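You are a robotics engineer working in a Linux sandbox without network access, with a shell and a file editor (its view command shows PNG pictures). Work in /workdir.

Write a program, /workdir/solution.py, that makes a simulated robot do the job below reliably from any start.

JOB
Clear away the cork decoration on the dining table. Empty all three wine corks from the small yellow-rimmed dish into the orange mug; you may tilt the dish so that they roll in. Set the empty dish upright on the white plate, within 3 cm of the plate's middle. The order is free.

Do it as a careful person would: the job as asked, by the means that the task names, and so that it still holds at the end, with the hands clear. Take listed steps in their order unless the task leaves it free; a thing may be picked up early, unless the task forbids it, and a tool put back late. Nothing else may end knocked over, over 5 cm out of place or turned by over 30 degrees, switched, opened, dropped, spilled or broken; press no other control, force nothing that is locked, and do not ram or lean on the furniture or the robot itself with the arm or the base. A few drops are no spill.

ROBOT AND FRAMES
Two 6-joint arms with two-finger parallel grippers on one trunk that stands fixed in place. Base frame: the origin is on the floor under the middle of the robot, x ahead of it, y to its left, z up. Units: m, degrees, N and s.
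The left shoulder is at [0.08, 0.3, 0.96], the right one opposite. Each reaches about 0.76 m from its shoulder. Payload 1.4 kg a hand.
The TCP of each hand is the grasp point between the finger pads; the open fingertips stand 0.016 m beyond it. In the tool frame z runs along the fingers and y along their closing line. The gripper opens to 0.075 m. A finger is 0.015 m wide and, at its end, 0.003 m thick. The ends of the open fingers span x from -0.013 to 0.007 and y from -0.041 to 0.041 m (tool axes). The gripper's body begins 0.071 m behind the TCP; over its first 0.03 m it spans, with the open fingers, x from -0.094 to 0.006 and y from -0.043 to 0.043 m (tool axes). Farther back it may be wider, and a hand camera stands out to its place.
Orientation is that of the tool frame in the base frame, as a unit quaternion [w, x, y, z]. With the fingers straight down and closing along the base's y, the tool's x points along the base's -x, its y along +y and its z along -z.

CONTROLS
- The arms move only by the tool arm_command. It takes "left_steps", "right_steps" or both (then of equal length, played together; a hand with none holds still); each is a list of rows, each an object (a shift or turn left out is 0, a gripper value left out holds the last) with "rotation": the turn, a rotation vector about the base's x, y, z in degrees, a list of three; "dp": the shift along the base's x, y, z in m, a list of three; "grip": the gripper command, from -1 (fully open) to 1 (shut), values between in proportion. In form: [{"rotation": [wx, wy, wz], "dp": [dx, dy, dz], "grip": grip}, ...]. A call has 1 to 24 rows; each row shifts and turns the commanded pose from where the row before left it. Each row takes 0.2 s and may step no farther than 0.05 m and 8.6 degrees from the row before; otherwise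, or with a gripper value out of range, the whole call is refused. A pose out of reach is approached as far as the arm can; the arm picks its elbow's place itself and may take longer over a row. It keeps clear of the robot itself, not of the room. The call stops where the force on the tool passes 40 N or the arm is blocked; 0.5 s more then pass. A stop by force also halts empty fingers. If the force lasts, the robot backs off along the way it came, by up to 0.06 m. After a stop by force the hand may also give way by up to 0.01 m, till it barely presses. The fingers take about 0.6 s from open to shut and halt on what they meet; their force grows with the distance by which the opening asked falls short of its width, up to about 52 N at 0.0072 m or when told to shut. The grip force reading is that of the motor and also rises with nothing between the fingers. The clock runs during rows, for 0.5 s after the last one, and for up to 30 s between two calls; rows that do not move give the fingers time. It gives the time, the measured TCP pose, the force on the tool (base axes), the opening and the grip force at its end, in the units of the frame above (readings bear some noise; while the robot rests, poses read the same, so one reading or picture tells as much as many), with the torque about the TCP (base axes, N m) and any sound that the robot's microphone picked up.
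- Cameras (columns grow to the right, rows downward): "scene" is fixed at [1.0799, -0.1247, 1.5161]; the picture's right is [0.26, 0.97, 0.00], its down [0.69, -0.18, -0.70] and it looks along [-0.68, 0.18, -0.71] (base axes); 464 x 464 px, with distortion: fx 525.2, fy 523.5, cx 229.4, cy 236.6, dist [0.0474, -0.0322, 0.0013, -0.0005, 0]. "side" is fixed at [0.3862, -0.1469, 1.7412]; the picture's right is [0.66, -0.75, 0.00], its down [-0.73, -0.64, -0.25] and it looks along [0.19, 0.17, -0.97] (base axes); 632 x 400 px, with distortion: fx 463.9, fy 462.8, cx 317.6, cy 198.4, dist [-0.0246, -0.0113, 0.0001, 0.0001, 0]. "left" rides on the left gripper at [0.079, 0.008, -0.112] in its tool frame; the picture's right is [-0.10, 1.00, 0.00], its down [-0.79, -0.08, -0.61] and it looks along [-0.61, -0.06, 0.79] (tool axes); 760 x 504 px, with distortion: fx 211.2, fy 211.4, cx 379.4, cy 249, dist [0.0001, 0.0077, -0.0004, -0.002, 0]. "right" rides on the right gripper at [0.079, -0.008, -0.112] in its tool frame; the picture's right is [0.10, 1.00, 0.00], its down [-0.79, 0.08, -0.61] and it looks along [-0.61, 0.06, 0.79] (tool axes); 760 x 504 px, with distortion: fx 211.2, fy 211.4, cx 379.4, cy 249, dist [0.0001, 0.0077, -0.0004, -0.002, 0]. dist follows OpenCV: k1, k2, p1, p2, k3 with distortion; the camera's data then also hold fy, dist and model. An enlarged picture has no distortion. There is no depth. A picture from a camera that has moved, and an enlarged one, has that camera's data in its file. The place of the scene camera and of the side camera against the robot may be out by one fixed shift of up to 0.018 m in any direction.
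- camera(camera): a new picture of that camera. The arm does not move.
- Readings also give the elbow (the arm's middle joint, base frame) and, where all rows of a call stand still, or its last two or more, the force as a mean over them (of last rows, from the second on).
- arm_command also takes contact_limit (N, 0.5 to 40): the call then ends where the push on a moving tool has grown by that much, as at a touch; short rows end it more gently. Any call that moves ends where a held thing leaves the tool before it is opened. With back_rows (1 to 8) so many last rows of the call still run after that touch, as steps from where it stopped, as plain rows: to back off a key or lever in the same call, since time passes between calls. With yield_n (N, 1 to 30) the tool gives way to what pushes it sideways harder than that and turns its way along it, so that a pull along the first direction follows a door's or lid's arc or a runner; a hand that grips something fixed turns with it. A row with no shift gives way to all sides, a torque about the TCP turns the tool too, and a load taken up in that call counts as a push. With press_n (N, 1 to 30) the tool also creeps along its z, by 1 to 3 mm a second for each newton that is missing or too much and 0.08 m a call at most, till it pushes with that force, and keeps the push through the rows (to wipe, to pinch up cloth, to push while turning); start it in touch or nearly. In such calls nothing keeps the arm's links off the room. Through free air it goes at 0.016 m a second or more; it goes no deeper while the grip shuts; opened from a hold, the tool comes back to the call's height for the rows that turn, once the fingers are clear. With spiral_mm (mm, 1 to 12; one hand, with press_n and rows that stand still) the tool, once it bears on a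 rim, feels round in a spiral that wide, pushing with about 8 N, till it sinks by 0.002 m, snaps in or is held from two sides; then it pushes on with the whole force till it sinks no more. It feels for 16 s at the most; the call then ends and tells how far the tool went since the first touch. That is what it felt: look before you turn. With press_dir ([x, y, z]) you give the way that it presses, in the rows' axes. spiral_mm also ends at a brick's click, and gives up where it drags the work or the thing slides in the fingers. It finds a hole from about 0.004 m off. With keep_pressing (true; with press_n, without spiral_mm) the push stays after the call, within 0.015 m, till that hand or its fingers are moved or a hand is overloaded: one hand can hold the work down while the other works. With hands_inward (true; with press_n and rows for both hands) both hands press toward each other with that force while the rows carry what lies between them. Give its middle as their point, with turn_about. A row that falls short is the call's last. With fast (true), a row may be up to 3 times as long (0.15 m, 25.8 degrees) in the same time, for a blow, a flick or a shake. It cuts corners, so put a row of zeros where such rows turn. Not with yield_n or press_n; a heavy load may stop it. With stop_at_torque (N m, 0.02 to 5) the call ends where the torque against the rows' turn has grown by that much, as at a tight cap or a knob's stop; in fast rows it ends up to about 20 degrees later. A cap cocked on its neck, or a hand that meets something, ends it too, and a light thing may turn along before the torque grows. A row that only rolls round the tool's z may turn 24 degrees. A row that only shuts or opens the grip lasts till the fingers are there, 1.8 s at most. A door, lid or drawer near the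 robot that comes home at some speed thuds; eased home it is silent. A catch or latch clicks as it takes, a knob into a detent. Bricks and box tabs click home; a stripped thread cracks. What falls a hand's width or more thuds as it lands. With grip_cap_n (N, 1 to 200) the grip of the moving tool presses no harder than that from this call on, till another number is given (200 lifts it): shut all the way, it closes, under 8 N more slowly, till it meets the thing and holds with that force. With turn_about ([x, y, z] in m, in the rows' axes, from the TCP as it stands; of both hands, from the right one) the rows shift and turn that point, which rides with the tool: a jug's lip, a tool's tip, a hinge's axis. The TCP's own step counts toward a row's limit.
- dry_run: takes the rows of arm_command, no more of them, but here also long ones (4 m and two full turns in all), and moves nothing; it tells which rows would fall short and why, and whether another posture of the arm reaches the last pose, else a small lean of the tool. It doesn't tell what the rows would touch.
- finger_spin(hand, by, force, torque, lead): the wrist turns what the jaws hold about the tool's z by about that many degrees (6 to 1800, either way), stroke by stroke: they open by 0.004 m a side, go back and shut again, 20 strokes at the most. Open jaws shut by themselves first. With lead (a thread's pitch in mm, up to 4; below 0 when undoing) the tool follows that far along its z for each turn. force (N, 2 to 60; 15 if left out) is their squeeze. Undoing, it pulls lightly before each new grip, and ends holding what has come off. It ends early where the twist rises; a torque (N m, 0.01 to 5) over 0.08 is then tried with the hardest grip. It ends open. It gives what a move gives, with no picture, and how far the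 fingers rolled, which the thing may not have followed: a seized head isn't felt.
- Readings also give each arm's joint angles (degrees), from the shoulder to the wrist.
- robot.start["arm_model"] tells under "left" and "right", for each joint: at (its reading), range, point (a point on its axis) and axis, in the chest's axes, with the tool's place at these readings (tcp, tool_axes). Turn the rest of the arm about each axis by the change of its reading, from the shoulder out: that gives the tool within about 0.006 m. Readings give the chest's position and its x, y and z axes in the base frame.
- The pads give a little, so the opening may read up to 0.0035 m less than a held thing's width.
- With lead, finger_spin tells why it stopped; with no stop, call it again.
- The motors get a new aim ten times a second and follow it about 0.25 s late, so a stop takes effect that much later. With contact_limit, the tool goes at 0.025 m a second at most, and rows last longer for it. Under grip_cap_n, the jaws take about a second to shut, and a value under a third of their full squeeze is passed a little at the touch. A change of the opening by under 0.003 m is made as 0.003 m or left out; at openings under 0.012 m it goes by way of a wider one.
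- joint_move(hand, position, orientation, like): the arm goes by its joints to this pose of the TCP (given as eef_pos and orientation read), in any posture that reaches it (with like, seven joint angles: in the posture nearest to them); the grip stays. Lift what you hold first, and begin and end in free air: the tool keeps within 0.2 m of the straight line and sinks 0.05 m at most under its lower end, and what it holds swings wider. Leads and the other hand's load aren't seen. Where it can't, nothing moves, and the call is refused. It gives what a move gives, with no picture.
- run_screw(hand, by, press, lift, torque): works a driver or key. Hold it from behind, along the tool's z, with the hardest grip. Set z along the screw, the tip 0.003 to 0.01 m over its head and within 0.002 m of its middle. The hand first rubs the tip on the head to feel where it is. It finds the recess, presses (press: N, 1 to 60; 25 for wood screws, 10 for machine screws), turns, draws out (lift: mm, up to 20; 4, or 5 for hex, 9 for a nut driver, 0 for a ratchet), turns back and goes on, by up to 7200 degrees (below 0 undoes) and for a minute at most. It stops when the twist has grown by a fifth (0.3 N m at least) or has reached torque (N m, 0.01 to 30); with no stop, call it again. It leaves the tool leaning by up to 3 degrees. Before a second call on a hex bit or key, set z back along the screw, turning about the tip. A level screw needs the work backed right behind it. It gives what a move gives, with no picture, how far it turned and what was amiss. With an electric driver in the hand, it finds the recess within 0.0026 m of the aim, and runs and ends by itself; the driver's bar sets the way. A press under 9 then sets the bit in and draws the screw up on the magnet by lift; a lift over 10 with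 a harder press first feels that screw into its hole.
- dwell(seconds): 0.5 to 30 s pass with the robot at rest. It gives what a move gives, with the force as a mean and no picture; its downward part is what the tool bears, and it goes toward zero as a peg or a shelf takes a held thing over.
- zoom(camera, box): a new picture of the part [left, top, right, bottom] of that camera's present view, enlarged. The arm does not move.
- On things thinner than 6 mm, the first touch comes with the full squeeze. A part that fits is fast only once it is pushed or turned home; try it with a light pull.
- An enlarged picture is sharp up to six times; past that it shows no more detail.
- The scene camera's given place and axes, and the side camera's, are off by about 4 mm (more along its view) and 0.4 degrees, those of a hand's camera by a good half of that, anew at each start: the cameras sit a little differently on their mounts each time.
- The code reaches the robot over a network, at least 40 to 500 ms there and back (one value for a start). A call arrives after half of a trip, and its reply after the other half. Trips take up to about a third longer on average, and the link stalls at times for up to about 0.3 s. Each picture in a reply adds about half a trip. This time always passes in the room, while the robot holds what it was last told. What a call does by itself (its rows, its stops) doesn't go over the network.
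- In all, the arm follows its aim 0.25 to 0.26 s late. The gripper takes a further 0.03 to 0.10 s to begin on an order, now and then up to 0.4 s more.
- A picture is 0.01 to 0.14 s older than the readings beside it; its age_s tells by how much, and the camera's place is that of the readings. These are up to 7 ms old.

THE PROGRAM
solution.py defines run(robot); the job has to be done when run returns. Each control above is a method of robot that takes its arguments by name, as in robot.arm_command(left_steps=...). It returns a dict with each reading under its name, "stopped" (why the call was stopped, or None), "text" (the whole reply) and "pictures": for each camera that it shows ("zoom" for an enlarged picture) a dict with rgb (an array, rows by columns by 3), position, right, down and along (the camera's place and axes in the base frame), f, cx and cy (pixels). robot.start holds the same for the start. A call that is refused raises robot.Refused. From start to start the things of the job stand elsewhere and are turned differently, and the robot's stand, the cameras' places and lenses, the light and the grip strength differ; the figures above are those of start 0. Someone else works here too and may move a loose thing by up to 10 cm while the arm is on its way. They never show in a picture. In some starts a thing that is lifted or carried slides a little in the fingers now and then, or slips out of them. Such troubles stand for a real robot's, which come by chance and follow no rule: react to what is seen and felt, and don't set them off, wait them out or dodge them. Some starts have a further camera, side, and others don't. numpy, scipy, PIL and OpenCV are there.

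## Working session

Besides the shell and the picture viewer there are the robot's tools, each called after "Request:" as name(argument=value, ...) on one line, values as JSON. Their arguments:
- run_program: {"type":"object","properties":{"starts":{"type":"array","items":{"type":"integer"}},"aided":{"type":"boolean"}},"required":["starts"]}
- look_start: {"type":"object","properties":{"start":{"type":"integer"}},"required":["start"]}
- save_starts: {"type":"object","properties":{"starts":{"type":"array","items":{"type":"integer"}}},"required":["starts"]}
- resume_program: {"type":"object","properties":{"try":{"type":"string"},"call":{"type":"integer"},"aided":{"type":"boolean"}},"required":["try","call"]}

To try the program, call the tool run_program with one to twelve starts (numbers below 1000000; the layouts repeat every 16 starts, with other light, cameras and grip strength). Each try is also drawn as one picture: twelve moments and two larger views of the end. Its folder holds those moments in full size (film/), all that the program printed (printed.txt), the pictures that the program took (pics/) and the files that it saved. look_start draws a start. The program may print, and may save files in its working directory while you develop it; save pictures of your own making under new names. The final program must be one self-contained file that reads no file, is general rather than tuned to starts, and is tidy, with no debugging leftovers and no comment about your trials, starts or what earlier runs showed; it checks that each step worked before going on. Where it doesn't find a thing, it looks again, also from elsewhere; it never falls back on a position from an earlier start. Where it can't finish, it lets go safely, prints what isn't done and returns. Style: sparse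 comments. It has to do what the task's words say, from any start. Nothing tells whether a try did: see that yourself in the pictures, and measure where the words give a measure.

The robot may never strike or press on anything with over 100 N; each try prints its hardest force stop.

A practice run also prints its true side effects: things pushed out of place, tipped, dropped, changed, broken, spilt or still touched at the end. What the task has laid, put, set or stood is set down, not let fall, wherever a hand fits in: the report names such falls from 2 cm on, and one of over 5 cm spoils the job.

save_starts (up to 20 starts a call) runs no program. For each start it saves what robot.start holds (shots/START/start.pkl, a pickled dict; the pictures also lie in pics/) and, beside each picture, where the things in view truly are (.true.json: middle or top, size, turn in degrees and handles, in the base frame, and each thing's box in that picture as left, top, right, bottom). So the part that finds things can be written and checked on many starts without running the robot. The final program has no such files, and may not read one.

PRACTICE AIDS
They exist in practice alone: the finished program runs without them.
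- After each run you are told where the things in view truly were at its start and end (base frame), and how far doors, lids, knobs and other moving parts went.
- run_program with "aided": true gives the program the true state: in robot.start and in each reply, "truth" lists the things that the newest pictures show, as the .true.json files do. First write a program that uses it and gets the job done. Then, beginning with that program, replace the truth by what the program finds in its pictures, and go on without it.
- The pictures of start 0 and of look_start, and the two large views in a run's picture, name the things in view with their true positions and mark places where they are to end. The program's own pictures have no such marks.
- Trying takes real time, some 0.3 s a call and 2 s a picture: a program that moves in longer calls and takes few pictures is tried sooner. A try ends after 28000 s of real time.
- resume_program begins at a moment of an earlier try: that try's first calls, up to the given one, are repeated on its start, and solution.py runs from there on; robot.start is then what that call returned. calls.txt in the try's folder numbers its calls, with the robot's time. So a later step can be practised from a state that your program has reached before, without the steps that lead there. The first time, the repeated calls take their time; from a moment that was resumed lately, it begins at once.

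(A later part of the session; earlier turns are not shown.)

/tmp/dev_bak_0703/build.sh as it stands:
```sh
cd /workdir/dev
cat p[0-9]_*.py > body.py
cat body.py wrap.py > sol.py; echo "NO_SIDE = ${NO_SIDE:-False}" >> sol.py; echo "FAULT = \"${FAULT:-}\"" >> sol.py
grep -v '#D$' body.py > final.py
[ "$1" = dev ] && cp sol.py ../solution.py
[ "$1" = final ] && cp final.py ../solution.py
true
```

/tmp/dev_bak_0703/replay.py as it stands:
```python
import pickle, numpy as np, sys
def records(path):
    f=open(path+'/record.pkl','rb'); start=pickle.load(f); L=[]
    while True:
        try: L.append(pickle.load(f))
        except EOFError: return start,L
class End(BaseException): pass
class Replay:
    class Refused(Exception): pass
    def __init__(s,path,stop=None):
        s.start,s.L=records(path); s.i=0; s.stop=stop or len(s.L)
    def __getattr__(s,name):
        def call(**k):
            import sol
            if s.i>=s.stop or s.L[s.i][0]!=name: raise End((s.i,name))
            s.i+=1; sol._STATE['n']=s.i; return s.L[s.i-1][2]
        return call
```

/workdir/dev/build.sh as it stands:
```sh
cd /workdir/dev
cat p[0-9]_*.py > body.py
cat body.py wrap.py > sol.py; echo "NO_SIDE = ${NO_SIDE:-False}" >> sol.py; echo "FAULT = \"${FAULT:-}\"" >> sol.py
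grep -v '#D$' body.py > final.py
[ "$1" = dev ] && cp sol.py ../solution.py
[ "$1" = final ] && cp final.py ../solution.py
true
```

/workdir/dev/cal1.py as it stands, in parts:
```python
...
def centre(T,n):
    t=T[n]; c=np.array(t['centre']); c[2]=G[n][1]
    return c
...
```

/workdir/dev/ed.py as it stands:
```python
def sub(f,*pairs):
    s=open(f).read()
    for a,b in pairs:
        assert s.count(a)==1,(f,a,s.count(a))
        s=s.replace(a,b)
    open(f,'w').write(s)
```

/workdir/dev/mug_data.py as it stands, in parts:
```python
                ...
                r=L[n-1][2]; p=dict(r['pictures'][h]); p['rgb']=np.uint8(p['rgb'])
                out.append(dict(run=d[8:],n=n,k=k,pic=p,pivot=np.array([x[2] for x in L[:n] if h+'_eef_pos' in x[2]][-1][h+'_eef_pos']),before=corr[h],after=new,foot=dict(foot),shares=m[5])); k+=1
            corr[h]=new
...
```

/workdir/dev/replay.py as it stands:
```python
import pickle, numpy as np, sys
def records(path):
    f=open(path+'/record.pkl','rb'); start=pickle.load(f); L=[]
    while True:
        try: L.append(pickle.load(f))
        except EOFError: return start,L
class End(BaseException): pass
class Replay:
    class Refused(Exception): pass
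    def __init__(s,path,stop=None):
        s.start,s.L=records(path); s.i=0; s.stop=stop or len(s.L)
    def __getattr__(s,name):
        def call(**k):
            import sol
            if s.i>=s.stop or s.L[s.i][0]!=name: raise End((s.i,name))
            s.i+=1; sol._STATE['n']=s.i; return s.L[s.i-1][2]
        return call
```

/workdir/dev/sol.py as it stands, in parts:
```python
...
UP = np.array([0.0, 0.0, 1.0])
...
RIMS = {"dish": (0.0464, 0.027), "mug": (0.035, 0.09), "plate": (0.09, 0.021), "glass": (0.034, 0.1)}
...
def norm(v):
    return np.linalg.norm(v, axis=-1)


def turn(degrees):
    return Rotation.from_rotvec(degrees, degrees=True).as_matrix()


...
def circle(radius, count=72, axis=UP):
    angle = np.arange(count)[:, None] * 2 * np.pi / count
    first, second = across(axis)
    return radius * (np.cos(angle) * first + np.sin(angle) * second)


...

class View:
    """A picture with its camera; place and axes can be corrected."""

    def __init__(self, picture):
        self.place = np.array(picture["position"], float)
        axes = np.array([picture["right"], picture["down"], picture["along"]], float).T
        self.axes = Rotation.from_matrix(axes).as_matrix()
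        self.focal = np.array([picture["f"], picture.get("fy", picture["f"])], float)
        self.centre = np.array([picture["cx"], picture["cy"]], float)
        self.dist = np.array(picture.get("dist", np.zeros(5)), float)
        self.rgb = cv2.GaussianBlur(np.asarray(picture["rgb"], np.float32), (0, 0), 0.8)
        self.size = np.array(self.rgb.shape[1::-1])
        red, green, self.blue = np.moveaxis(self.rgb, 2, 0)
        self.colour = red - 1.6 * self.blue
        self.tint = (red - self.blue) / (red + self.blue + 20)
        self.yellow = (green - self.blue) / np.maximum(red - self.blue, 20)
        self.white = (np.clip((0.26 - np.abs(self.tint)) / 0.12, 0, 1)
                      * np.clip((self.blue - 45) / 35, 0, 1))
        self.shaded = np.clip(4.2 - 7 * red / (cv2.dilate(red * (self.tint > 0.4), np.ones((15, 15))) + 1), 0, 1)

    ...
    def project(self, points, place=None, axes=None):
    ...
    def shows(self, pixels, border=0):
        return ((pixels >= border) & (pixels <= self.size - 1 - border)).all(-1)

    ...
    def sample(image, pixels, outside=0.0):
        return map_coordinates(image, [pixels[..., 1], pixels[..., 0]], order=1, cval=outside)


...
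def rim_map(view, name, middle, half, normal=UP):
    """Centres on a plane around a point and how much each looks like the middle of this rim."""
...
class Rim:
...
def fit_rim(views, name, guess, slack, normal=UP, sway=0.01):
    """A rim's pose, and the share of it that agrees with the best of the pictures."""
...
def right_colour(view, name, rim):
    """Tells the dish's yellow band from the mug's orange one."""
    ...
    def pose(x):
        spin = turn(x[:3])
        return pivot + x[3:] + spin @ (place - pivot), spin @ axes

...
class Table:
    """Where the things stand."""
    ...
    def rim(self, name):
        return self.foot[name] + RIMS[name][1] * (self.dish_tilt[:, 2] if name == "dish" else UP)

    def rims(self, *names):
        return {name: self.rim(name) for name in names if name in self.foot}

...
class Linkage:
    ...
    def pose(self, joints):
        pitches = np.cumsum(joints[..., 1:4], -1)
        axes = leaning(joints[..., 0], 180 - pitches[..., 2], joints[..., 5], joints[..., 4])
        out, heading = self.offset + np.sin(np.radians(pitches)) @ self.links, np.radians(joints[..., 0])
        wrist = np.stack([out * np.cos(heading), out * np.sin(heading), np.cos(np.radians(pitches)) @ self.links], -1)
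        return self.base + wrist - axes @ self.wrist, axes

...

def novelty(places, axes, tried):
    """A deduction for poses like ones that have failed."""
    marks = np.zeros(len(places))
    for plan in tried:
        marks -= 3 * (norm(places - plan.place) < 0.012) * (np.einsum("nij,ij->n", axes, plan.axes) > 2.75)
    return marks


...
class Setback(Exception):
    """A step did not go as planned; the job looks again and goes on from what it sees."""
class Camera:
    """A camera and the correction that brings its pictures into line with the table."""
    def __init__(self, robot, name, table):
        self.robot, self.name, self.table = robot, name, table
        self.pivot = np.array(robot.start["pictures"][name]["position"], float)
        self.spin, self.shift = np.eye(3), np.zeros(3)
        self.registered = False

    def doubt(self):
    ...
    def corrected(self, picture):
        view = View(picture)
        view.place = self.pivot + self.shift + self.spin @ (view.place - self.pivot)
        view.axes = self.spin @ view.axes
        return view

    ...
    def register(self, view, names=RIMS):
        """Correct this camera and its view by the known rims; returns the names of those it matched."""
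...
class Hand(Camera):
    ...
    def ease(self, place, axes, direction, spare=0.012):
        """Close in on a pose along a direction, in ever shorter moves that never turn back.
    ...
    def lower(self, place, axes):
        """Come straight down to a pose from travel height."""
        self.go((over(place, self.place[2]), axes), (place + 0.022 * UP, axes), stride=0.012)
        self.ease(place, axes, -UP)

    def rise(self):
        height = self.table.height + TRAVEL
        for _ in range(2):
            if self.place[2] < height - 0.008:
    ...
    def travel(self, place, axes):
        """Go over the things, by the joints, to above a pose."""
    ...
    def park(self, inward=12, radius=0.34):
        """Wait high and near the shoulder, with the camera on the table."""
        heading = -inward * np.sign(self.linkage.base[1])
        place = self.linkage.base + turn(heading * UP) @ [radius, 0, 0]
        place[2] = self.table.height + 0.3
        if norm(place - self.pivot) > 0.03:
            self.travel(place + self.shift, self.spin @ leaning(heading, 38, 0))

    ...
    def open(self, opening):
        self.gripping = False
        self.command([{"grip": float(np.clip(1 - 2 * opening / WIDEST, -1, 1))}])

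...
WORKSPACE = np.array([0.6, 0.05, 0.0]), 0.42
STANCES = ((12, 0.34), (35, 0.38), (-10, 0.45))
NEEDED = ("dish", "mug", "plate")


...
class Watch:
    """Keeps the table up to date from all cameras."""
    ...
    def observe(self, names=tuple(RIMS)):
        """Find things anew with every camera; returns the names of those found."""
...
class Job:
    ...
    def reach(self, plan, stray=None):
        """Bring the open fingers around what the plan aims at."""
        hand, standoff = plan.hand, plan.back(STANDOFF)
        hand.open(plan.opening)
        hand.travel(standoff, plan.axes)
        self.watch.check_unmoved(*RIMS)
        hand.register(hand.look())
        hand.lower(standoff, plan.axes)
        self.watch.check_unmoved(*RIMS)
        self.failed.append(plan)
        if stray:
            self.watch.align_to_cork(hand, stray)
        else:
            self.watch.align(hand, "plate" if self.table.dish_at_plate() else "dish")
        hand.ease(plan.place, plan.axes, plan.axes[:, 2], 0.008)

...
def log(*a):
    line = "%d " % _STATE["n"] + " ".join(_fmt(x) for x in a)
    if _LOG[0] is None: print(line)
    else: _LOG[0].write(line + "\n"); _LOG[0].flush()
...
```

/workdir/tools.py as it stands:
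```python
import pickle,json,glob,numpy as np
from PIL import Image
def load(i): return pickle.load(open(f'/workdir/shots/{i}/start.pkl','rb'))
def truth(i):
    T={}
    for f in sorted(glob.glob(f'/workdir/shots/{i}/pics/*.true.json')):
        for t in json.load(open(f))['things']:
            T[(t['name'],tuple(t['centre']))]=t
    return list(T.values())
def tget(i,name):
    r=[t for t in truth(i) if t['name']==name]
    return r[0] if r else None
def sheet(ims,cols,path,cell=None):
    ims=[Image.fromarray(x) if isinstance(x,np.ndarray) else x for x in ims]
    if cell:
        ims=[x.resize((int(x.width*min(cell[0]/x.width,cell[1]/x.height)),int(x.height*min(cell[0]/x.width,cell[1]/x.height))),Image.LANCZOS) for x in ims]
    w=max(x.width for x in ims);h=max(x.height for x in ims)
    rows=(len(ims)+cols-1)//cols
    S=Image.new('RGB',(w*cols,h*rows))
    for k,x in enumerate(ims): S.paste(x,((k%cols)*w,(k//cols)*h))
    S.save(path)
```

```bash
cd /workdir/runs && p(){ echo "== $1"; awk -v a=$2 -v b=$3 '$1>=a && $1<=b' $1/log.txt | grep -v "dish view" | cut -c1-150; }; p 015_start66 74 88; p 013_start56 168 196; p 010_start37 67 87; p 016_start70 48 62
```

```text
== 015_start66
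74   go right [0.4716 0.0485 0.7821] off [-0.4561 -0.9390 0.3254] [0.1788 -0.1393 -0.3525]
75   go right [0.4756 0.0521 0.7805] off [2.3 0.3132 3.4] [0.2772 -0.3690 -0.2257]
76   go right [0.4788 0.0548 0.7787] off [5.0 2.1 3.4] [0.5173 -0.9615 0.1679]
77   go right [0.4793 0.0554 0.7775] off [5.1 1.8 4.0] [0.2554 -0.9522 0.0727]
78   go right [0.4786 0.0560 0.7766] off [4.0 1.8 4.4] [0.3671 -0.9209 0.1574]
79   go right [0.4783 0.0561 0.7762] off [3.5 1.47 4.7] [0.2962 -0.8002 0.1104]
80   go right [0.4783 0.0567 0.7758] off [3.5 1.9 4.6] [0.3235 -0.7876 0.0171]
81 shut 0.0416
82 drop -3.2 [0.5535 -0.0390 0.8582] [26.7 51.2 47.4 51.4 -0.1540 14.7] 0.0416
83   go right [0.4548 0.0449 0.8631] off [-19.7 -10.8 -39.6] [-3.3 5.0 0.0921]
84   go right [0.4565 0.0470 0.9085] off [1.7 2.1 5.8] [0.4034 -0.4697 0.0722]
85   go right [0.5464 -0.0351 0.8964] off [-7.1 3.8 -1.30] [-0.2294 0.4793 0.7189]
87 register right [-1.9 -0.1065 -2.6] [2.2 -2.3 -2.6] {mug:0.88 plate:1.00}
88   go right [0.5550 -0.0389 0.9062] off [1.50 0.1047 1.01] [0.4323 -0.0588 -0.2331]
== 013_start56
171   stray? [0.6591 0.0030 0.7665] [-0.1045 -0.9945 0.0000] 0.6429 (0.7323 0.8645 0.3053 0.6457)
171   likely [0.7521 0.1765 0.7665] 0.5789 0.6133 0.5927
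171   likely [0.7874 0.2062 0.7760] 0.5640 0.6051 0.5977
171   likely [0.7994 0.0875 0.7665] 0.5250 0.5333 0.5413
171   likely [0.7724 0.1107 0.7665] 0.5203 0.5649 0.5609
171   likely [0.7691 0.2050 0.7665] 0.5153 0.5755 0.5673
171   likely [0.7291 0.1570 0.7665] 0.5125 0.5384 0.5304
171   likely [0.8481 0.0357 0.7665] 0.5076 0.5332 0.5423
171   likely [0.7536 0.1297 0.7665] 0.4994 0.5342 0.5335
171   likely [0.7684 0.1477 0.7665] 0.4955 0.5475 0.5679
171   likely [0.8311 0.0605 0.7665] 0.4906 0.5141 0.5327
171   likely [0.7359 0.2147 0.7665] 0.4887 0.5529 0.5411
171   likely [0.8106 0.0795 0.7665] 0.4827 0.5178 0.5287
171   likely [0.7416 0.1412 0.7665] 0.4696 0.5086 0.5082
171   likely [0.7841 0.1477 0.7665] 0.4544 0.5018 0.4827
171 strays 1 True
171 plan left -12.5 [0.6555 0.0047 0.7723] 0.0390 [-22.1 74.9 30.6 39.6 2.5 -103.4]
173   go left [0.6390 0.0175 0.9121] off [1.47 3.9 7.0] [0.2806 -0.5226 0.2427]
176 register left [-1.8 1.8 -0.4178] [4.7 18.8 8.3] {dish:0.46 plate:0.53}
177   go left [0.6401 0.0108 0.8272] off [2.5 -2.8 4.3] [-0.4300 -0.0027 0.3114]
178   go left [0.6375 0.0124 0.8162] off [-0.0689 -1.24 0.8140] [-0.0625 0.1803 -0.0353]
179   go left [0.6369 0.0126 0.8094] off [-0.6689 -1.04 0.0640] [-0.0341 -0.1801 -0.2315]
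180   go left [0.6356 0.0143 0.8014] off [-2.0 0.6612 -4.2] [0.2903 0.3213 -0.0412]
183 register left [-1.8 1.8 -0.4178] [4.7 18.8 8.3] {}
183 align cork [0.0000 -3.0 0.0000] 0.7411
184   go left [0.6428 0.0100 0.7929] off [-0.5307 -0.7812 1.14] [-0.0353 -0.2564 0.0263]
185   go left [0.6497 0.0068 0.7922] off [1.15 -1.39 8.8] [-0.4024 -0.7375 -0.0096]
186   go left [0.6536 0.0060 0.7914] off [3.7 -1.5 10.2] [-0.4991 -0.3285 -0.4231]
187   go left [0.6536 0.0038 0.7908] off [2.8 -3.3 10.9] [-0.6133 -0.5996 -0.4253]
188   go left [0.6533 0.0036 0.7898] off [2.3 -3.4 10.3] [-1.14 -0.3252 -0.6071]
189 shut 0.0220
190 drop -1.9 [0.5256 -0.0641 0.8549] [-38.1 50.3 53.6 46.1 -15.1 -90.2] 0.0220
191   go left [0.6405 0.0161 0.8495] off [-19.7 12.0 -60.5] [3.6 5.7 0.3726]
192   go left [0.6459 0.0150 0.9333] off [5.4 -1.10 23.3] [-1.02 -2.5 0.2954]
193   go left [0.5248 -0.0644 0.8936] off [-0.8298 -0.2376 -11.4] [1.01 0.9224 0.3336]
196 register left [0.0464 3.4 0.0408] [10.6 23.6 -4.3] {mug:0.57 plate:0.58}
== 010_start37
67 corks 3 0.0077 (([0.4928 0.1379 0.7677] [-0.6981 0.7094 0.0970]) ([0.4710 0.1280 0.7646] [0.6982 -0.7067 -0.1145]))
67 plan right -13.3 [0.4904 0.1354 0.7737] 0.0390 [50.0 65.2 45.1 39.8 2.4 -82.4]
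69   go right [0.4775 0.1220 0.9027] off [-0.5646 -1.03 5.1] [0.6057 0.1364 0.2389]
72 register right [-1.21 1.8 -2.1] [-0.2111 -15.8 -9.5] {dish:1.00 mug:0.69 plate:1.00}
73   go right [0.4807 0.1243 0.8316] off [2.6 1.26 5.6] [0.1501 -0.6986 0.0597]
74   go right [0.4784 0.1241 0.8201] off [0.3414 1.06 0.5000] [-0.0703 -0.0441 -0.0319]
75   go right [0.4775 0.1224 0.8124] off [-0.5586 -0.6365 -0.4548] [-0.3983 0.1082 -0.0147]
76   go right [0.4774 0.1230 0.8071] off [-0.6586 -0.0365 -1.5] [0.2636 0.1368 0.1666]
77   go right [0.4769 0.1231 0.8044] off [-1.16 0.0635 0.3000] [0.0355 0.2426 0.1925]
80 register right [-1.49 1.5 -2.1] [-0.2225 -15.2 -10.5] {plate:0.82 dish:0.88}
81   go right [0.4830 0.1281 0.7994] off [0.5409 0.6237 6.3] [0.2994 -0.5975 -0.0881]
82   go right [0.4887 0.1326 0.8001] off [3.8 2.7 13.0] [0.6744 -1.23 -0.3357]
83   go right [0.4914 0.1353 0.7989] off [5.8 4.7 13.6] [0.7989 -1.6 -0.3108]
84   go right [0.5020 0.1437 0.8002] off [15.8 12.5 16.3] [3.3 -4.4 0.0107]
85 shut 0.0196
86 drop 1.5 [0.4334 -0.0002 0.8323] [38.0 47.3 56.9 66.0 -15.2 -61.0] 0.0196
87 STOPPED stopped in row 4 (right hand): the held thing left the tool; the commanded pose is now the measured one
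87 SETBACK right hand: stopped in row 4 (right hand): the held thing left the tool; the commanded pose is now the measured one
== 016_start70
48   go right [0.5287 -0.0117 0.8272] off [-0.7765 0.6389 -1.10] [0.0515 -0.1456 0.3237]
49   go right [0.5285 -0.0152 0.8185] off [-0.9765 -2.9 -2.7] [-0.6792 0.3387 -0.0465]
50   go right [0.5306 -0.0110 0.8184] off [1.12 1.34 2.9] [-0.0889 -0.3406 -0.0076]
51   go right [0.5304 -0.0112 0.8165] off [0.9235 1.14 1.10] [0.0682 -0.5336 0.0316]
52   go right [0.5294 -0.0125 0.8132] off [-0.0765 -0.1611 -0.6855] [0.0444 -0.0102 0.0548]
54 register right [-2.2 2.8 2.4] [8.3 -10.4 -0.3403] {dish:0.89 plate:0.83}
55   go right [0.5320 -0.0134 0.8007] off [-2.8 -0.3667 -1.30] [-0.3756 0.0499 -0.1463]
56   go right [0.5395 -0.0126 0.7975] off [0.5588 0.9902 4.5] [0.0421 -0.1596 -0.1087]
57   go right [0.5426 -0.0112 0.7974] off [2.3 2.6 7.4] [0.3938 -0.8124 -0.1650]
58   go right [0.5434 -0.0109 0.7968] off [2.8 2.9 7.4] [0.4567 -0.8735 0.0578]
59   go right [0.5435 -0.0111 0.7961] off [2.7 2.7 7.1] [0.5300 -0.8994 0.2306]
60   go right [0.5439 -0.0111 0.7950] off [2.9 2.8 6.4] [0.4922 -1.03 0.1764]
61 shut 0.0220
62 drop -0.2035 [0.6209 -0.2090 0.8510] [7.8 57.6 36.4 61.5 -15.7 -46.5] 0.0220
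```

```bash
cd /workdir/dev && cat ed.py && cp -r . ../dev_backup_24 2>/dev/null; rm -f ../dev_backup_24/*.pkl; python3 - <<'E'
from ed import sub
sub('p2_view.py',
('''class View:
    """A picture with its camera; place and axes can be corrected."""

    def __init__(self, picture):
''','''def white_balance(rgb):
    """Channel gains that give a picture's greys the slight warmth of the room's usual light."""
    pixels = cv2.blur(np.asarray(rgb, np.float32), (5, 5)).reshape(-1, 3)
    low, high = pixels.min(1), pixels.max(1)
    greys = pixels[(low > 30) & (high < 235) & (high - low < 0.22 * (high + low))]
    return [1.04, 1, 0.96] / np.median(greys / greys[:, 1:2], 0) if len(greys) > 500 else np.ones(3)


class View:
    """A picture with its camera; place and axes can be corrected."""

    def __init__(self, picture, gains):
'''),
('''np.asarray(picture["rgb"], np.float32), (0, 0), 0.8)''','''np.float32(np.minimum(picture["rgb"] * gains, 255)), (0, 0), 0.8)'''))
sub('p5_hand.py',
('''        self.spin, self.shift = np.eye(3), np.zeros(3)
        self.registered = False
''','''        self.gains = white_balance(robot.start["pictures"][name]["rgb"])
        self.spin, self.shift = np.eye(3), np.zeros(3)
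        self.registered = False
'''),
('view = View(picture)','view = View(picture, self.gains)'),
('''        self.ease(place, axes, -UP)

    def rise''','''        self.ease(place, axes, -UP)
        if norm(self.place - place) > 0.02:
            raise Setback(f"the {self.name} hand has fallen short")

    def rise'''))
sub('p4_plan.py',
('''def novelty(places, axes, tried):
    """A deduction for poses like ones that have failed."""
    marks = np.zeros(len(places))
    for plan in tried:
        marks -= 3 * (norm(places - plan.place) < 0.012) * (np.einsum("nij,ij->n", axes, plan.axes) > 2.75)
    return marks
''','''def novelty(hand, places, axes, tried):
    """A deduction for a hand that has failed, the more so in a like pose."""
    marks = np.zeros(len(places))
    for plan in tried:
        alike = (norm(places - plan.place) < 0.012) & (np.einsum("nij,ij->n", axes, plan.axes) > 2.75)
        marks -= (plan.hand is hand) + 3 * alike
    return marks
'''))
s=open('p4_plan.py').read(); print(s.count('novelty(places')); open('p4_plan.py','w').write(s.replace('novelty(places','novelty(hand, places'))
sub('p6_job.py',
('''        hand.open(plan.opening)
        hand.travel(standoff, plan.axes)
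''','''        for idle in self.hands:
            if idle is not hand:
                idle.park(*ASIDE)
        hand.open(plan.opening)
        hand.travel(standoff, plan.axes)
'''),
('''STANCES = ((12, 0.34), (35, 0.38), (-10, 0.45))
''','''STANCES = ((12, 0.34), (35, 0.38), (-10, 0.45))
ASIDE = (-12, 0.34)
'''))
E
sh build.sh x; grep -n "View(" body.py
cat > t_dish.py <<'E'
import sys,re,pickle
import sol; from sol import *
sol.log=lambda *a: None
from multiprocessing import Pool
D,S=pickle.load(open('dish.pkl','rb'))
M=pickle.load(open('mug.pkl','rb'))
WB=sys.argv[1]=='on'
def one(a):
    name,e=a
    hand=e.get('hand') or ('left' if 'left' in e.get('h','') else None)
    class R: start={'pictures':{'x':S[e['run']][e['hand']]}}
    t=Table(); t.foot=e['foot']; t.height=e['foot']['mug'][2]
    c=Camera(R,'x',t); c.doubt=lambda:(0.006,1.8); c.pivot=e['pivot']; c.spin=turn(e['before'][0]); c.shift=e['before'][1].copy()
    if not WB: c.gains=np.ones(3)
    v=c.corrected(e['pic']); got={}
    sol.log=lambda *a: got.update(a[-1])
    names=c.register(v,dict.fromkeys((name,'dish','mug','plate')) if name=='dish' else ('mug','plate') if e['k']<2 else ('mug',))
    err=t.rim(name)-fit_rim([v],name,t.rim(name),0.004).centre if name in names else np.zeros(3)
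    band=v.project(t.rim(name)+circle(RIMS[name][0]+0.0018)); col=v.sample(v.tint,band)>0.1
    return got.get(name,0),(c.shift+err)*1000,np.median(v.sample(v.yellow,band)[col]) if col.any() else np.nan
J=[('dish',e) for e in D if e['k']==1]+[('mug',e) for e in M if e['k']>=1]
if __name__=='__main__':
    with Pool(2) as p: res=p.map(one,J)
    pickle.dump(res,open('res_%s.pkl'%sys.argv[1],'wb'))
    for name,k in (('dish',1),('mug',1),('mug',2)):
        r=[r for r,(n,e) in zip(res,J) if n==name and e['k']==k]; s=np.array([x[0] for x in r]); y=np.array([x[2] for x in r if x[0]])
        print(name,k,len(s),'fail',(s==0).sum(),'share',np.percentile(s,[5,10,25,50]).round(2),'yellow',np.nanpercentile(y,[0,2,10,50,90,98,100]).round(2))
    if WB:
        old=pickle.load(open('res_off.pkl','rb'))
        d=np.array([a[1]-b[1] for a,b in zip(res,old) if a[0] and b[0]]); print('diff rms',np.sqrt((d**2).mean(0)).round(2),'max',np.abs(d).max(0).round(1))
        for a,b,(n,e) in zip(res,old,J):
            if e['k']<2 and (b[0]<0.42 or a[0]<0.42) or a[0] and b[0] and np.abs(a[1]-b[1]).max()>2.5: print(n,e['run'],e['n'],e['k'],round(b[0],2),round(a[0],2),(a[1]-b[1]).round(1))
E
sed -i 's/k=k,pic=p/k=k,hand=h,pic=p/' mug_data.py; python3 mug_data.py; export OMP_NUM_THREADS=1; time python3 t_dish.py off; python3 t_dish.py on
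```

```text
def sub(f,*pairs):
    s=open(f).read()
    for a,b in pairs:
        assert s.count(a)==1,(f,a,s.count(a))
        s=s.replace(a,b)
    open(f,'w').write(s)
3
1015:        view = View(picture, self.gains)
490
dish 1 202 fail 9 share [0.36 0.63 0.71 0.83] yellow [0.48 0.6  0.65 0.72 0.77 0.81 0.85]
mug 1 157 fail 1 share [0.59 0.67 0.72 0.76] yellow [0.34 0.38 0.41 0.44 0.49 0.53 0.53]
mug 2 152 fail 2 share [0.5  0.54 0.6  0.65] yellow [0.34 0.36 0.39 0.42 0.46 0.49 0.51]
dish 1 202 fail 2 share [0.64 0.69 0.72 0.85] yellow [0.63 0.65 0.68 0.72 0.76 0.8  0.83]
mug 1 157 fail 0 share [0.61 0.66 0.72 0.76] yellow [0.39 0.39 0.41 0.44 0.48 0.5  0.53]
mug 2 152 fail 0 share [0.51 0.56 0.6  0.65] yellow [0.37 0.38 0.39 0.41 0.45 0.48 0.49]
diff rms [0.22 0.25 0.24] max [1.7 4.8 2.6]
dish 014_start61 141 1 0.36 0.36 [ 0.1  0.7 -0.8]
dish 015_start68 155 1 0 0 [ 0. -0. -0.]
dish 015_start71 74 1 0 0 [-0. -0.  0.]
dish 019_start1506 29 1 0 0.72 [-0.7 -1.7 -3.4]
dish 019_start1506 53 1 0 0.82 [-2.2 -0.4 -1.4]
dish 019_start1506 77 1 0 0.83 [-1.5 -0.7 -0.9]
dish 019_start1506 107 1 0 0.68 [-0.6 -0.5 -0.5]
dish 019_start1506 136 1 0 0.72 [ 1.8 -0.9  1.2]
dish 019_start1506 158 1 0 0.85 [-2.5 -1.  -1.1]
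dish 019_start1506 182 1 0.35 0.75 [-1.7  0.9 -2.6]
dish 019_start1506 211 1 0 0.71 [ 1.4 -0.6  1.2]
dish 019_start1506 233 1 0.4 0.69 [ 1.  -4.8 -2.4]
mug 010_start37 144 1 0 0.54 [-17.2  11.9  -3.2]
real	0m43.571s
user	1m17.330s
sys	0m3.171s
```

```bash
cd /workdir/dev && cat t_first.py; p(){ echo "== $1"; awk -v a=$2 -v b=$3 '$1>=a && $1<=b' ../runs/$1/log.txt | grep -v "   " | cut -c1-150; }; p 015_start68 140 162; p 015_start71 58 82
```

```text
import sol; from sol import *
from replay import *
for name in sys.argv[1:]:
    st,L=records('../runs/'+name); w=Watch(Replay('../runs/'+name)); 
    cams=[r['pictures'][k['camera']] for n,k,r in L if n=='camera'][1:5]
    for c,p in zip(w.fixed+w.hands,cams):
        c.look=lambda c=c,p=p:c.corrected(p); c.closeup=lambda v,*a:v
    w.observe()
== 015_start68
144 strays 0 False
144 plan dish left -0.5611 [0.4925 0.0016 0.7850] [-29.0 46.8 76.9 30.5 2.4 -85.0]
148 register left [3.2 2.0 -2.2] [-6.6 1.8 7.5] {dish:1.00 mug:0.54 plate:0.39}
155 register left [2.7 1.6 -2.1] [-9.3 2.1 5.7] {mug:0.46 dish:0.82}
162 shut 0.0082
== 015_start71
59 register right [-0.8650 3.8 -4.2] [2.7 -3.1 -6.5] {dish:0.64 mug:1.00 plate:1.00}
60 register left [-0.4524 2.1 -1.9] [6.6 7.8 -8.2] {mug:1.00 plate:0.97 dish:0.53}
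60 observe (dish mug plate glass) 2
63 corks 3 0.0081 (([0.5361 0.1053 0.7657] [-0.6596 0.7440 0.1073]) ([0.5161 0.0939 0.7640] [-0.6576 0.7494 0.0764]))
63 plan right -9.6 [0.5127 0.0900 0.7725] 0.0560 [39.4 68.8 33.7 46.7 -4.7 0.6420]
67 register right [-3.3 3.2 -4.4] [9.3 -9.9 -11.6] {dish:0.97 mug:0.47 plate:0.93}
74 register right [-3.4 2.7 -3.6] [9.9 -9.6 -12.7] {dish:0.76 mug:0.54 plate:0.60}
82 shut 0.0434
```

```bash
cd /workdir/dev && cat > t_first2.py <<'E'
import sys,glob,pickle; sys.path.insert(0,'..')
import sol; from sol import *
from tools import load,truth
from multiprocessing import Pool
sol.log=lambda *a: None
def one(a):
    i,cast=a; st=load(i)
    for p in st['pictures'].values(): p['rgb']=np.uint8(np.minimum(p['rgb']*np.array(cast),255))
    class R: start=st
    T={t['name']:t for t in truth(i)}
    out=[]
    for cam in ('scene','side'):
        if cam not in st['pictures']: continue
        w=Watch(R); c=[c for c in w.fixed if c.name==cam][0]; w.fixed=[c]; w.hands=[]
        c.look=lambda:c.corrected(st['pictures'][cam]); c.closeup=lambda v,*a:v
        found=w.observe(); out.append((i,cam,{n:w.table.foot[n] for n in found}))
    return out
if __name__=='__main__':
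    I=list(range(16))+list(range(100,120)); base=None
    for cast in ((1,1,1),(1.12,1,0.89),(0.89,1,1.12),(1.1,1,1.1),(0.9,1,0.9)):
        with Pool(2) as p: res=sum(p.map(one,[(i,cast) for i in I]),[])
        base=base or res
        miss=[(i,c,n) for i,c,f in res for n in NEEDED if n not in f]
        far=[(i,c,n,round(norm(f[n]-b[2][n])*1000)) for (i,c,f),b in zip(res,base) for n in f if n in b[2] and norm((f[n]-b[2][n])[:2])>0.01]
        print(cast,len(res),'missing',miss,'glass',sum('glass' in f for _,_,f in res),'far',far)
E
export OMP_NUM_THREADS=1; time python3 t_first2.py
```

```text
(1, 1, 1) 72 missing [] glass 67 far []
(1.12, 1, 0.89) 72 missing [(5, 'side', 'dish'), (6, 'scene', 'mug'), (115, 'side', 'mug'), (116, 'side', 'mug')] glass 67 far []
(0.89, 1, 1.12) 72 missing [(8, 'scene', 'plate'), (8, 'side', 'plate'), (12, 'side', 'plate'), (14, 'side', 'plate'), (102, 'side', 'plate'), (112, 'side', 'mug'), (112, 'side', 'plate')] glass 66 far [(8, 'scene', 'dish', 13), (8, 'scene', 'glass', 13), (114, 'scene', 'dish', 41), (114, 'scene', 'mug', 40), (114, 'scene', 'plate', 34), (114, 'scene', 'glass', 40)]
(1.1, 1, 1.1) 72 missing [(6, 'scene', 'mug')] glass 66 far []
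(0.9, 1, 0.9) 72 missing [] glass 67 far []
real	1m33.834s
user	2m40.123s
sys	0m11.509s
```

```bash
cd /workdir/dev && cat > t_wb5.py <<'E'
import sys,pickle; sys.path.insert(0,'..')
import numpy as np, cv2
D,S=pickle.load(open('dish.pkl','rb'))
def wb(rgb,lims=(0.22,),lo=30):
    pixels=cv2.blur(np.asarray(rgb,np.float32),(5,5))[::3,::3].reshape(-1,3)
    pixels=pixels[(pixels.min(1)>lo)&(pixels.max(1)<235)]; g=np.ones(3)
    for lim in lims:
        p=pixels*g; greys=pixels[np.ptp(p,axis=1)<lim*(p.min(1)+p.max(1))]
        g=1/np.median(greys/greys[:,1:2],0)
    return g
seen={}
for run,P in S.items(): seen[run.split('start')[1]]=P
np.set_printoptions(precision=3,suppress=True,linewidth=200)
for lims,lo in (((0.22,),30),((0.15,),30),((0.2,0.1),30),((0.2,0.12,0.08),30),((0.2,0.12,0.08),20)):
    print(lims,lo)
    for cam in ('scene','side','left'):
        ims=[P[cam]['rgb'] for P in seen.values() if cam in P]
        base=np.array([wb(im,lims,lo) for im in ims]); line=[]
        for cast in ((1.12,1,0.89),(0.89,1,1.12)):
            e=np.array([np.log(wb(np.minimum(im*cast,255),lims,lo)*cast) for im in ims])-np.log(base)
            line.append(np.abs(e).max(0)[[0,2]])
        print('  ',cam,(1/base).mean(0)[[0,2]],np.log(base).std(0)[[0,2]],'worst',*line)
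E
python3 t_wb5.py
```

```text
(0.22,) 30
   scene [1.045 0.967] [0.036 0.045] worst [0.038 0.053] [0.263 0.402]
   side [1.033 0.975] [0.034 0.035] worst [0.285 0.07 ] [0.258 0.355]
   left [1.051 0.946] [0.039 0.041] worst [0.184 0.051] [0.12  0.142]
(0.15,) 30
   scene [1.042 0.973] [0.036 0.045] worst [0.408 0.05 ] [0.207 0.289]
   side [1.031 0.979] [0.033 0.035] worst [0.16 0.07] [0.175 0.215]
   left [1.048 0.95 ] [0.038 0.041] worst [0.402 0.073] [0.034 0.054]
(0.2, 0.1) 30
   scene [1.043 0.972] [0.038 0.048] worst [0.03  0.042] [0.267 0.404]
   side [1.031 0.98 ] [0.035 0.037] worst [0.374 0.135] [0.275 0.406]
   left [1.05  0.949] [0.041 0.044] worst [0.187 0.041] [0.022 0.028]
(0.2, 0.12, 0.08) 30
   scene [1.043 0.974] [0.038 0.048] worst [0.007 0.01 ] [0.32  0.475]
   side [1.031 0.981] [0.035 0.037] worst [0.299 0.142] [0.291 0.426]
   left [1.049 0.95 ] [0.041 0.044] worst [0.006 0.011] [0.004 0.009]
(0.2, 0.12, 0.08) 20
   scene [1.044 0.972] [0.038 0.049] worst [0.006 0.007] [0.306 0.432]
   side [1.031 0.981] [0.035 0.037] worst [0.3  0.14] [0.288 0.423]
   left [1.05 0.95] [0.041 0.044] worst [0.005 0.01 ] [0.004 0.008]
```

```bash
cd /workdir/dev && cat > t_wb6.py <<'E'
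import sys,pickle; import sol; from sol import *
D,S=pickle.load(open('dish.pkl','rb'))
r=lambda g:np.log(g[[0,2]]/g[1])
def chroma(rgb,lo):
    p=cv2.blur(np.asarray(rgb,np.float32),(5,5))[::3,::3].reshape(-1,3)
    p=p[(p.min(1)>lo)&(p.max(1)<235)]; return p/p[:,1:2]
def est(rgb,pct,lo=25,teal=0.72):
    c=chroma(rgb,lo); c=c[c[:,0]>teal]; w=c[:,0]/c[:,2]
    return np.log(np.median(c[w<np.percentile(w,pct)],0)[[0,2]])
def est2(rgb,span,lo=25,teal=0.72):
    c=chroma(rgb,lo); c=c[c[:,0]>teal]; w=c[:,0]/c[:,2]
    return np.log(np.median(c[w<span*np.percentile(w,5)],0)[[0,2]])
def wood(v,foot):
    u=v.project(np.vstack([foot+circle(x) for x in (0.08,0.1,0.12,0.14)])); w=np.stack([v.sample(v.rgb[...,k],u)[v.shows(u)] for k in range(3)],1)
    w=w[(w[:,0]-w[:,2])>0.3*w[:,0]]; return r(np.median(w,0))
rows={c:[] for c in ('scene','side','hand')}; seen=set()
for e in D:
    if e['k']!=1: continue
    s=e['run'].split('start')[1]
    class R: start={'pictures':{'x':S[e['run']][e['hand']]}}
    c=Camera(R,'x',None); c.gains=np.ones(3); c.pivot=e['pivot']; c.spin=turn(e['after'][0]); c.shift=e['after'][1]
    for cam,v in [(e['hand'],lambda:c.corrected(e['pic']))]+[(k,lambda k=k:View(S[e['run']][k],np.ones(3))) for k in ('scene','side') if k in S[e['run']]]:
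        if (s,cam) in seen: continue
        seen.add((s,cam)); rows[cam if cam in rows else 'hand'].append((wood(v(),e['foot']['dish']),S[e['run']][cam]['rgb']))
np.set_printoptions(linewidth=200,precision=3,suppress=True)
for nm,f in (('p15',lambda im:est(im,15)),('p25',lambda im:est(im,25)),('s1.3',lambda im:est2(im,1.3)),('s1.4',lambda im:est2(im,1.4))):
    print(nm)
    for cam,A in rows.items():
        W=np.array([a[0] for a in A]); E=np.array([f(a[1]) for a in A])
        worst=[np.abs(np.array([f(np.minimum(a[1]*np.array(cast),255)) for a in A])-np.log(cast)[[0,2]]-E).max(0) for cast in ((1.12,1,0.89),(0.89,1,1.12))]
        print('  ',cam,'grey',E.mean(0),'resid',(W-E).mean(0),(W-E).std(0),np.abs(W-E-(W-E).mean(0)).max(0),'worst',*worst)
E
python3 t_wb6.py
```

```text
p15
   scene grey [0.01 0.  ] resid [ 0.363 -0.484] [0.054 0.024] [0.205 0.059] worst [0.013 0.009] [0.224 0.031]
   side grey [ 0.023 -0.002] resid [ 0.351 -0.482] [0.014 0.023] [0.03  0.055] worst [0.005 0.011] [0.005 0.009]
   hand grey [ 0.022 -0.009] resid [ 0.355 -0.482] [0.016 0.033] [0.058 0.083] worst [0.007 0.01 ] [0.003 0.004]
p25
   scene grey [ 0.031 -0.014] resid [ 0.342 -0.469] [0.022 0.025] [0.107 0.056] worst [0.047 0.016] [0.047 0.019]
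   side grey [ 0.03  -0.019] resid [ 0.344 -0.465] [0.014 0.023] [0.032 0.058] worst [0.007 0.012] [0.009 0.009]
   hand grey [ 0.03  -0.023] resid [ 0.347 -0.468] [0.015 0.033] [0.054 0.09 ] worst [0.008 0.01 ] [0.006 0.007]
s1.3
   scene grey [ 0.031 -0.027] resid [ 0.342 -0.457] [0.048 0.027] [0.235 0.055] worst [0.043 0.007] [0.241 0.049]
   side grey [ 0.031 -0.022] resid [ 0.343 -0.463] [0.013 0.02 ] [0.028 0.045] worst [0.006 0.012] [0.005 0.011]
   hand grey [ 0.042 -0.052] resid [ 0.335 -0.439] [0.014 0.024] [0.06  0.098] worst [0.009 0.009] [0.003 0.005]
s1.4
   scene grey [ 0.042 -0.031] resid [ 0.331 -0.453] [0.017 0.026] [0.056 0.057] worst [0.005 0.006] [0.011 0.021]
   side grey [ 0.031 -0.023] resid [ 0.342 -0.461] [0.013 0.02 ] [0.029 0.046] worst [0.005 0.012] [0.005 0.01 ]
   hand grey [ 0.044 -0.055] resid [ 0.333 -0.436] [0.014 0.024] [0.059 0.098] worst [0.009 0.013] [0.007 0.007]
```

```bash
cd /workdir/dev && python3 - <<'E'
s=open('t_wb6.py').read()
s=s.replace("def wood(","""def est3(rgb,span,pct,green):
    c=chroma(rgb,25); c=c[c.prod(1)>green]; w=c[:,0]/c[:,2]
    return np.log(np.median(c[w<span*np.percentile(w,pct)],0)[[0,2]])
def wood(""")
a=s.index("for nm,f in"); b=s.index("\n",a)
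s=s[:a]+"for nm,f in [(p,lambda im,p=p:est3(im,*p)) for p in ((1.3,5,0.75),(1.4,5,0.75),(1.3,10,0.75),(1.35,10,0.72))]:"+s[b:]
s=s.replace("((1.12,1,0.89),(0.89,1,1.12))","((1.12,1,0.89),(0.89,1,1.12),(0.95,1,0.95),(1.08,1,1.08))")
open('t_wb6.py','w').write(s)
E
python3 t_wb6.py
```

```text
(1.3, 5, 0.75)
   scene grey [ 0.032 -0.027] resid [ 0.341 -0.457] [0.047 0.027] [0.236 0.055] worst [0.04  0.006] [0.016 0.008] [0.244 0.049] [0.026 0.008]
   side grey [ 0.031 -0.021] resid [ 0.343 -0.463] [0.013 0.02 ] [0.028 0.045] worst [0.005 0.012] [0.005 0.011] [0.002 0.002] [0.005 0.009]
   hand grey [ 0.043 -0.052] resid [ 0.335 -0.439] [0.014 0.024] [0.06  0.098] worst [0.009 0.009] [0.002 0.006] [0.003 0.003] [0.007 0.006]
(1.4, 5, 0.75)
   scene grey [ 0.043 -0.03 ] resid [ 0.331 -0.453] [0.018 0.026] [0.056 0.057] worst [0.005 0.005] [0.006 0.009] [0.015 0.021] [0.006 0.009]
   side grey [ 0.032 -0.023] resid [ 0.342 -0.461] [0.013 0.02 ] [0.028 0.046] worst [0.005 0.012] [0.005 0.01 ] [0.001 0.002] [0.005 0.01 ]
   hand grey [ 0.044 -0.055] resid [ 0.333 -0.437] [0.014 0.024] [0.059 0.098] worst [0.009 0.013] [0.003 0.008] [0.003 0.005] [0.006 0.01 ]
(1.3, 10, 0.75)
   scene grey [ 0.042 -0.03 ] resid [ 0.331 -0.454] [0.017 0.026] [0.057 0.057] worst [0.051 0.006] [0.008 0.009] [0.01  0.015] [0.028 0.009]
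   side grey [ 0.031 -0.022] resid [ 0.343 -0.463] [0.013 0.02 ] [0.028 0.046] worst [0.005 0.012] [0.005 0.01 ] [0.002 0.002] [0.005 0.01 ]
   hand grey [ 0.043 -0.053] resid [ 0.334 -0.439] [0.014 0.024] [0.06  0.098] worst [0.009 0.01 ] [0.002 0.007] [0.003 0.004] [0.007 0.007]
(1.35, 10, 0.72)
   scene grey [ 0.042 -0.031] resid [ 0.331 -0.453] [0.017 0.026] [0.056 0.057] worst [0.007 0.005] [0.006 0.009] [0.008 0.011] [0.006 0.009]
   side grey [ 0.031 -0.023] resid [ 0.342 -0.462] [0.013 0.02 ] [0.028 0.046] worst [0.005 0.012] [0.005 0.01 ] [0.001 0.002] [0.005 0.01 ]
   hand grey [ 0.044 -0.054] resid [ 0.333 -0.437] [0.014 0.024] [0.059 0.098] worst [0.009 0.012] [0.003 0.008] [0.003 0.005] [0.007 0.009]
```

```bash
cd /workdir/dev && python3 - <<'E'
from ed import sub
sub('p2_view.py',
('''    """Channel gains that give a picture's greys the slight warmth of the room's usual light."""
    pixels = cv2.blur(np.asarray(rgb, np.float32), (5, 5)).reshape(-1, 3)
    low, high = pixels.min(1), pixels.max(1)
    greys = pixels[(low > 30) & (high < 235) & (high - low < 0.22 * (high + low))]
    return [1.04, 1, 0.96] / np.median(greys / greys[:, 1:2], 0) if len(greys) > 500 else np.ones(3)
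''','''    """Channel gains that make the greys slightly warm. Greys are the coolest colours that are not greenish."""
    pixels = cv2.blur(np.asarray(rgb, np.float32), (5, 5))[::3, ::3].reshape(-1, 3)
    pixels = pixels[(pixels.min(1) > 25) & (pixels.max(1) < 235)]
    hues = pixels / pixels[:, 1:2]
    hues = hues[hues.prod(1) > 0.72]
    warmth = hues[:, 0] / hues[:, 2]
    return [1.04, 1, 0.96] / np.median(hues[warmth < 1.35 * np.percentile(warmth, 10)], 0)
'''))
E
sh build.sh x; export OMP_NUM_THREADS=1; python3 t_first2.py; python3 t_dish.py on; python3 - <<'E'
import glob,numpy as np,sol
from PIL import Image
seen={}
for d in sorted(glob.glob('/workdir/runs/*_start*'))+sorted(glob.glob('/workdir/shots/*')):
    seen[d.split('start')[-1] if 'runs' in d else d.split('/')[-1]]=d
for cam in ('scene','side','left','right'):
    G=[(sol.white_balance(np.asarray(Image.open(f).convert('RGB'))),s) for s,d in seen.items() for f in glob.glob(d+'/pics/000_%s.png'%cam)]
    A=np.array([g[0] for g in G]); print(cam,len(A),A.mean(0).round(3),A.min(0).round(2),A.max(0).round(2),[G[i][1] for i in (A[:,0].argmin(),A[:,0].argmax(),A[:,2].argmin(),A[:,2].argmax())])
E
```

```text
(1, 1, 1) 72 missing [] glass 67 far []
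(1.12, 1, 0.89) 72 missing [(6, 'scene', 'mug'), (15, 'scene', 'dish'), (115, 'side', 'mug'), (116, 'side', 'mug')] glass 67 far []
(0.89, 1, 1.12) 72 missing [(15, 'scene', 'dish')] glass 66 far []
(1.1, 1, 1.1) 72 missing [(6, 'scene', 'mug'), (15, 'scene', 'dish')] glass 66 far []
(0.9, 1, 0.9) 72 missing [] glass 67 far []
dish 1 202 fail 2 share [0.64 0.69 0.72 0.85] yellow [0.63 0.64 0.68 0.72 0.76 0.8  0.83]
mug 1 157 fail 0 share [0.61 0.67 0.72 0.76] yellow [0.39 0.4  0.41 0.44 0.48 0.5  0.53]
mug 2 152 fail 0 share [0.51 0.54 0.6  0.65] yellow [0.37 0.38 0.39 0.41 0.45 0.48 0.5 ]
diff rms [0.23 0.25 0.24] max [1.7 4.8 2.6]
dish 014_start61 141 1 0.36 0.36 [ 0.1  0.3 -0.4]
dish 015_start68 155 1 0 0 [-0.  0.  0.]
dish 015_start71 74 1 0 0 [-0.  0.  0.]
dish 019_start1506 29 1 0 0.72 [-0.7 -1.7 -3.4]
dish 019_start1506 53 1 0 0.83 [-2.2 -0.4 -1.4]
dish 019_start1506 77 1 0 0.83 [-1.5 -0.7 -0.9]
dish 019_start1506 107 1 0 0.68 [-0.6 -0.5 -0.6]
dish 019_start1506 136 1 0 0.71 [ 1.6 -0.7  1.1]
dish 019_start1506 158 1 0 0.68 [-2.6 -2.  -1. ]
dish 019_start1506 182 1 0.35 0.75 [-1.7  0.9 -2.6]
dish 019_start1506 211 1 0 0.71 [ 1.4 -0.6  1.2]
dish 019_start1506 233 1 0.4 0.71 [ 1.  -4.8 -2.4]
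mug 010_start37 144 1 0 0.53 [-17.2  11.8  -3.2]
scene 117 [1.003 1.    0.991] [0.89 1.   0.85] [1.12 1.   1.1 ] ['108', '119', '63', '3']
side 117 [1.011 1.    0.981] [0.87 1.   0.86] [1.14 1.   1.1 ] ['5', '12', '8', '5']
left 117 [0.997 1.    1.012] [0.86 1.   0.9 ] [1.11 1.   1.11] ['71', '222', '26', '74']
right 117 [1.   1.   1.02] [0.85 1.   0.93] [1.15 1.   1.11] ['1506', '111', '46', '1506']
```

```bash
cd /workdir/dev && python3 - <<'E'
import sys; sys.path.insert(0,'..')
import sol; from sol import *
from tools import *
ims=[]
for i,cam,name in ((15,'scene','dish'),(6,'scene','mug'),(115,'side','mug'),(116,'side','mug')):
    st=load(i); p=st['pictures'][cam]; v=View(p,white_balance(p['rgb']))
    h=[t for t in truth(i) if 'plate' in t['name']][0]['centre'][2]
    centres,scores=rim_map(v,name,np.array([0.6,0.05,0.75+RIMS[name][1]]),0.42); k=scores.argmax(); rim=fit_rim([v],name,centres[k],0.02)
    print(i,cam,name,scores.max().round(2),rim.share,(rim.centre-centres[k]).round(3),right_colour(v,name,rim))
    u=v.project(centres[k]).astype(int); ims.append(np.uint8(v.rgb[max(u[1]-60,0):u[1]+60,max(u[0]-60,0):u[0]+60]))
sheet(ims,4,'../pics/a.png',(360,360))
E
```

```text
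15 scene dish 0.79 1.0 [-0.018 -0.057 -0.064] False
6 scene mug 0.91 0.8194444444444444 [0.015 0.001 0.016] True
115 side mug 0.9 0.9305555555555556 [-0.    -0.001 -0.003] True
116 side mug 0.94 0.9583333333333334 [0.001 0.007 0.031] True
```

View /workdir/pics/a.png

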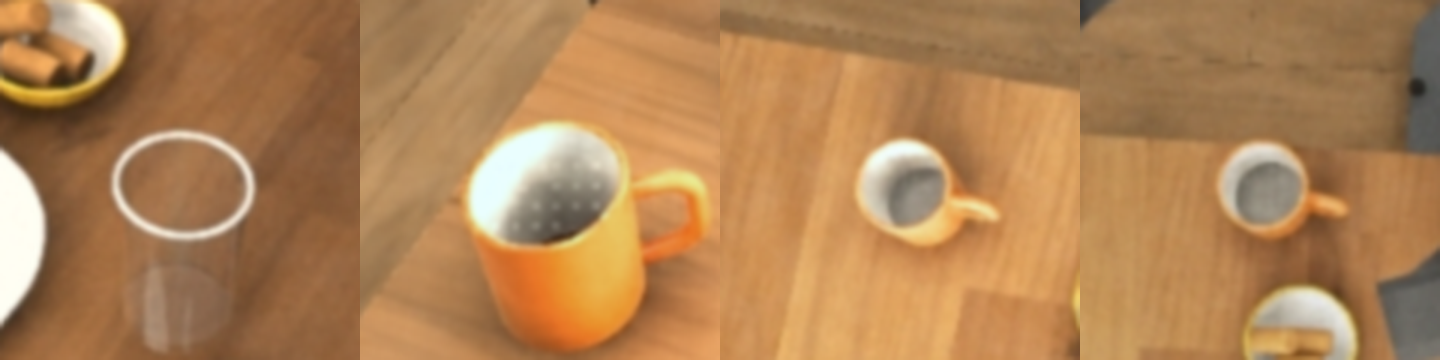

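```bash
cd /workdir/dev && cat > t_fixcol.py <<'E'
import sys,glob,re,pickle; sys.path.insert(0,'..')
import sol; from sol import *
from tools import *
from multiprocessing import Pool
D,S=pickle.load(open('dish.pkl','rb'))
J={}
for e in D:
    if e['n']<40 and not e['run'].startswith('009'): J[e['run'].split('start')[1]]=(S[e['run']],e['foot'])
for i in list(range(16))+list(range(100,120)):
    from cal2 import rims
    R=rims(truth(i)); J[str(i)]=(load(i)['pictures'],{n:R[n]-RIMS[n][1]*UP for n in ('dish','mug')})
def one(s):
    P,foot=J[s]; out=[]
    for cam in ('scene','side'):
        if cam not in P: continue
        for name in ('dish','mug'):
            row=[]
            for g in (np.ones(3),white_balance(P[cam]['rgb'])):
                v=View(P[cam],g); c=foot[name]+RIMS[name][1]*UP
                centres,scores=rim_map(v,name,c,0.04); k=scores.argmax(); rim=fit_rim([v],name,centres[k],0.02)
                band=v.project(rim.centre+circle(RIMS[name][0]+0.0018)); col=v.sample(v.tint,band)>0.1
                row+=[scores.max(),rim.share,np.median(v.sample(v.yellow,band)[col]),abs(rim.centre[2]-c[2])]
            out.append((s,cam,name,np.array(row)))
    return out
if __name__=='__main__':
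    with Pool(2) as p: res=sum(p.map(one,list(J)),[])
    np.set_printoptions(precision=3,suppress=True,linewidth=200)
    for cam in ('scene','side'):
        for name in ('dish','mug'):
            A=np.array([r[3] for r in res if r[1:3]==(cam,name)]); print(cam,name,len(A)); print(np.percentile(A,[0,3,50,97,100],axis=0))
E
OMP_NUM_THREADS=1 python3 t_fixcol.py 2>&1 | tail -30
```

```text
scene dish 85
[[0.504 0.542 0.597 0.    0.472 0.514 0.637 0.   ]
 [0.585 0.577 0.622 0.001 0.609 0.604 0.665 0.   ]
 [0.701 0.722 0.719 0.006 0.709 0.736 0.719 0.005]
 [0.851 0.903 0.781 0.017 0.865 0.903 0.798 0.012]
 [0.87  0.917 0.9   0.046 0.878 0.917 0.873 0.047]]
scene mug 85
[[0.722 0.708 0.417 0.    0.828 0.708 0.423 0.   ]
 [0.813 0.757 0.43  0.    0.881 0.772 0.441 0.   ]
 [0.963 0.972 0.503 0.005 0.969 0.972 0.511 0.004]
 [0.997 1.    0.579 0.02  0.998 1.    0.621 0.019]
 [1.    1.    0.626 0.023 1.    1.    0.711 0.05 ]]
side dish 71
[[0.618 0.653 0.588 0.    0.633 0.611 0.65  0.   ]
 [0.696 0.683 0.634 0.001 0.738 0.699 0.657 0.   ]
 [0.865 0.889 0.704 0.01  0.856 0.889 0.69  0.011]
 [0.9   0.915 0.777 0.023 0.898 0.903 0.737 0.025]
 [0.911 0.917 0.837 0.026 0.902 0.903 0.77  0.031]]
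side mug 71
[[0.579 0.861 0.4   0.    0.813 0.819 0.405 0.   ]
 [0.874 0.892 0.414 0.    0.885 0.917 0.422 0.   ]
 [0.983 1.    0.482 0.008 0.98  1.    0.486 0.008]
 [0.999 1.    0.539 0.024 0.998 1.    0.563 0.025]
 [0.999 1.    0.579 0.028 0.999 1.    0.599 0.031]]
```

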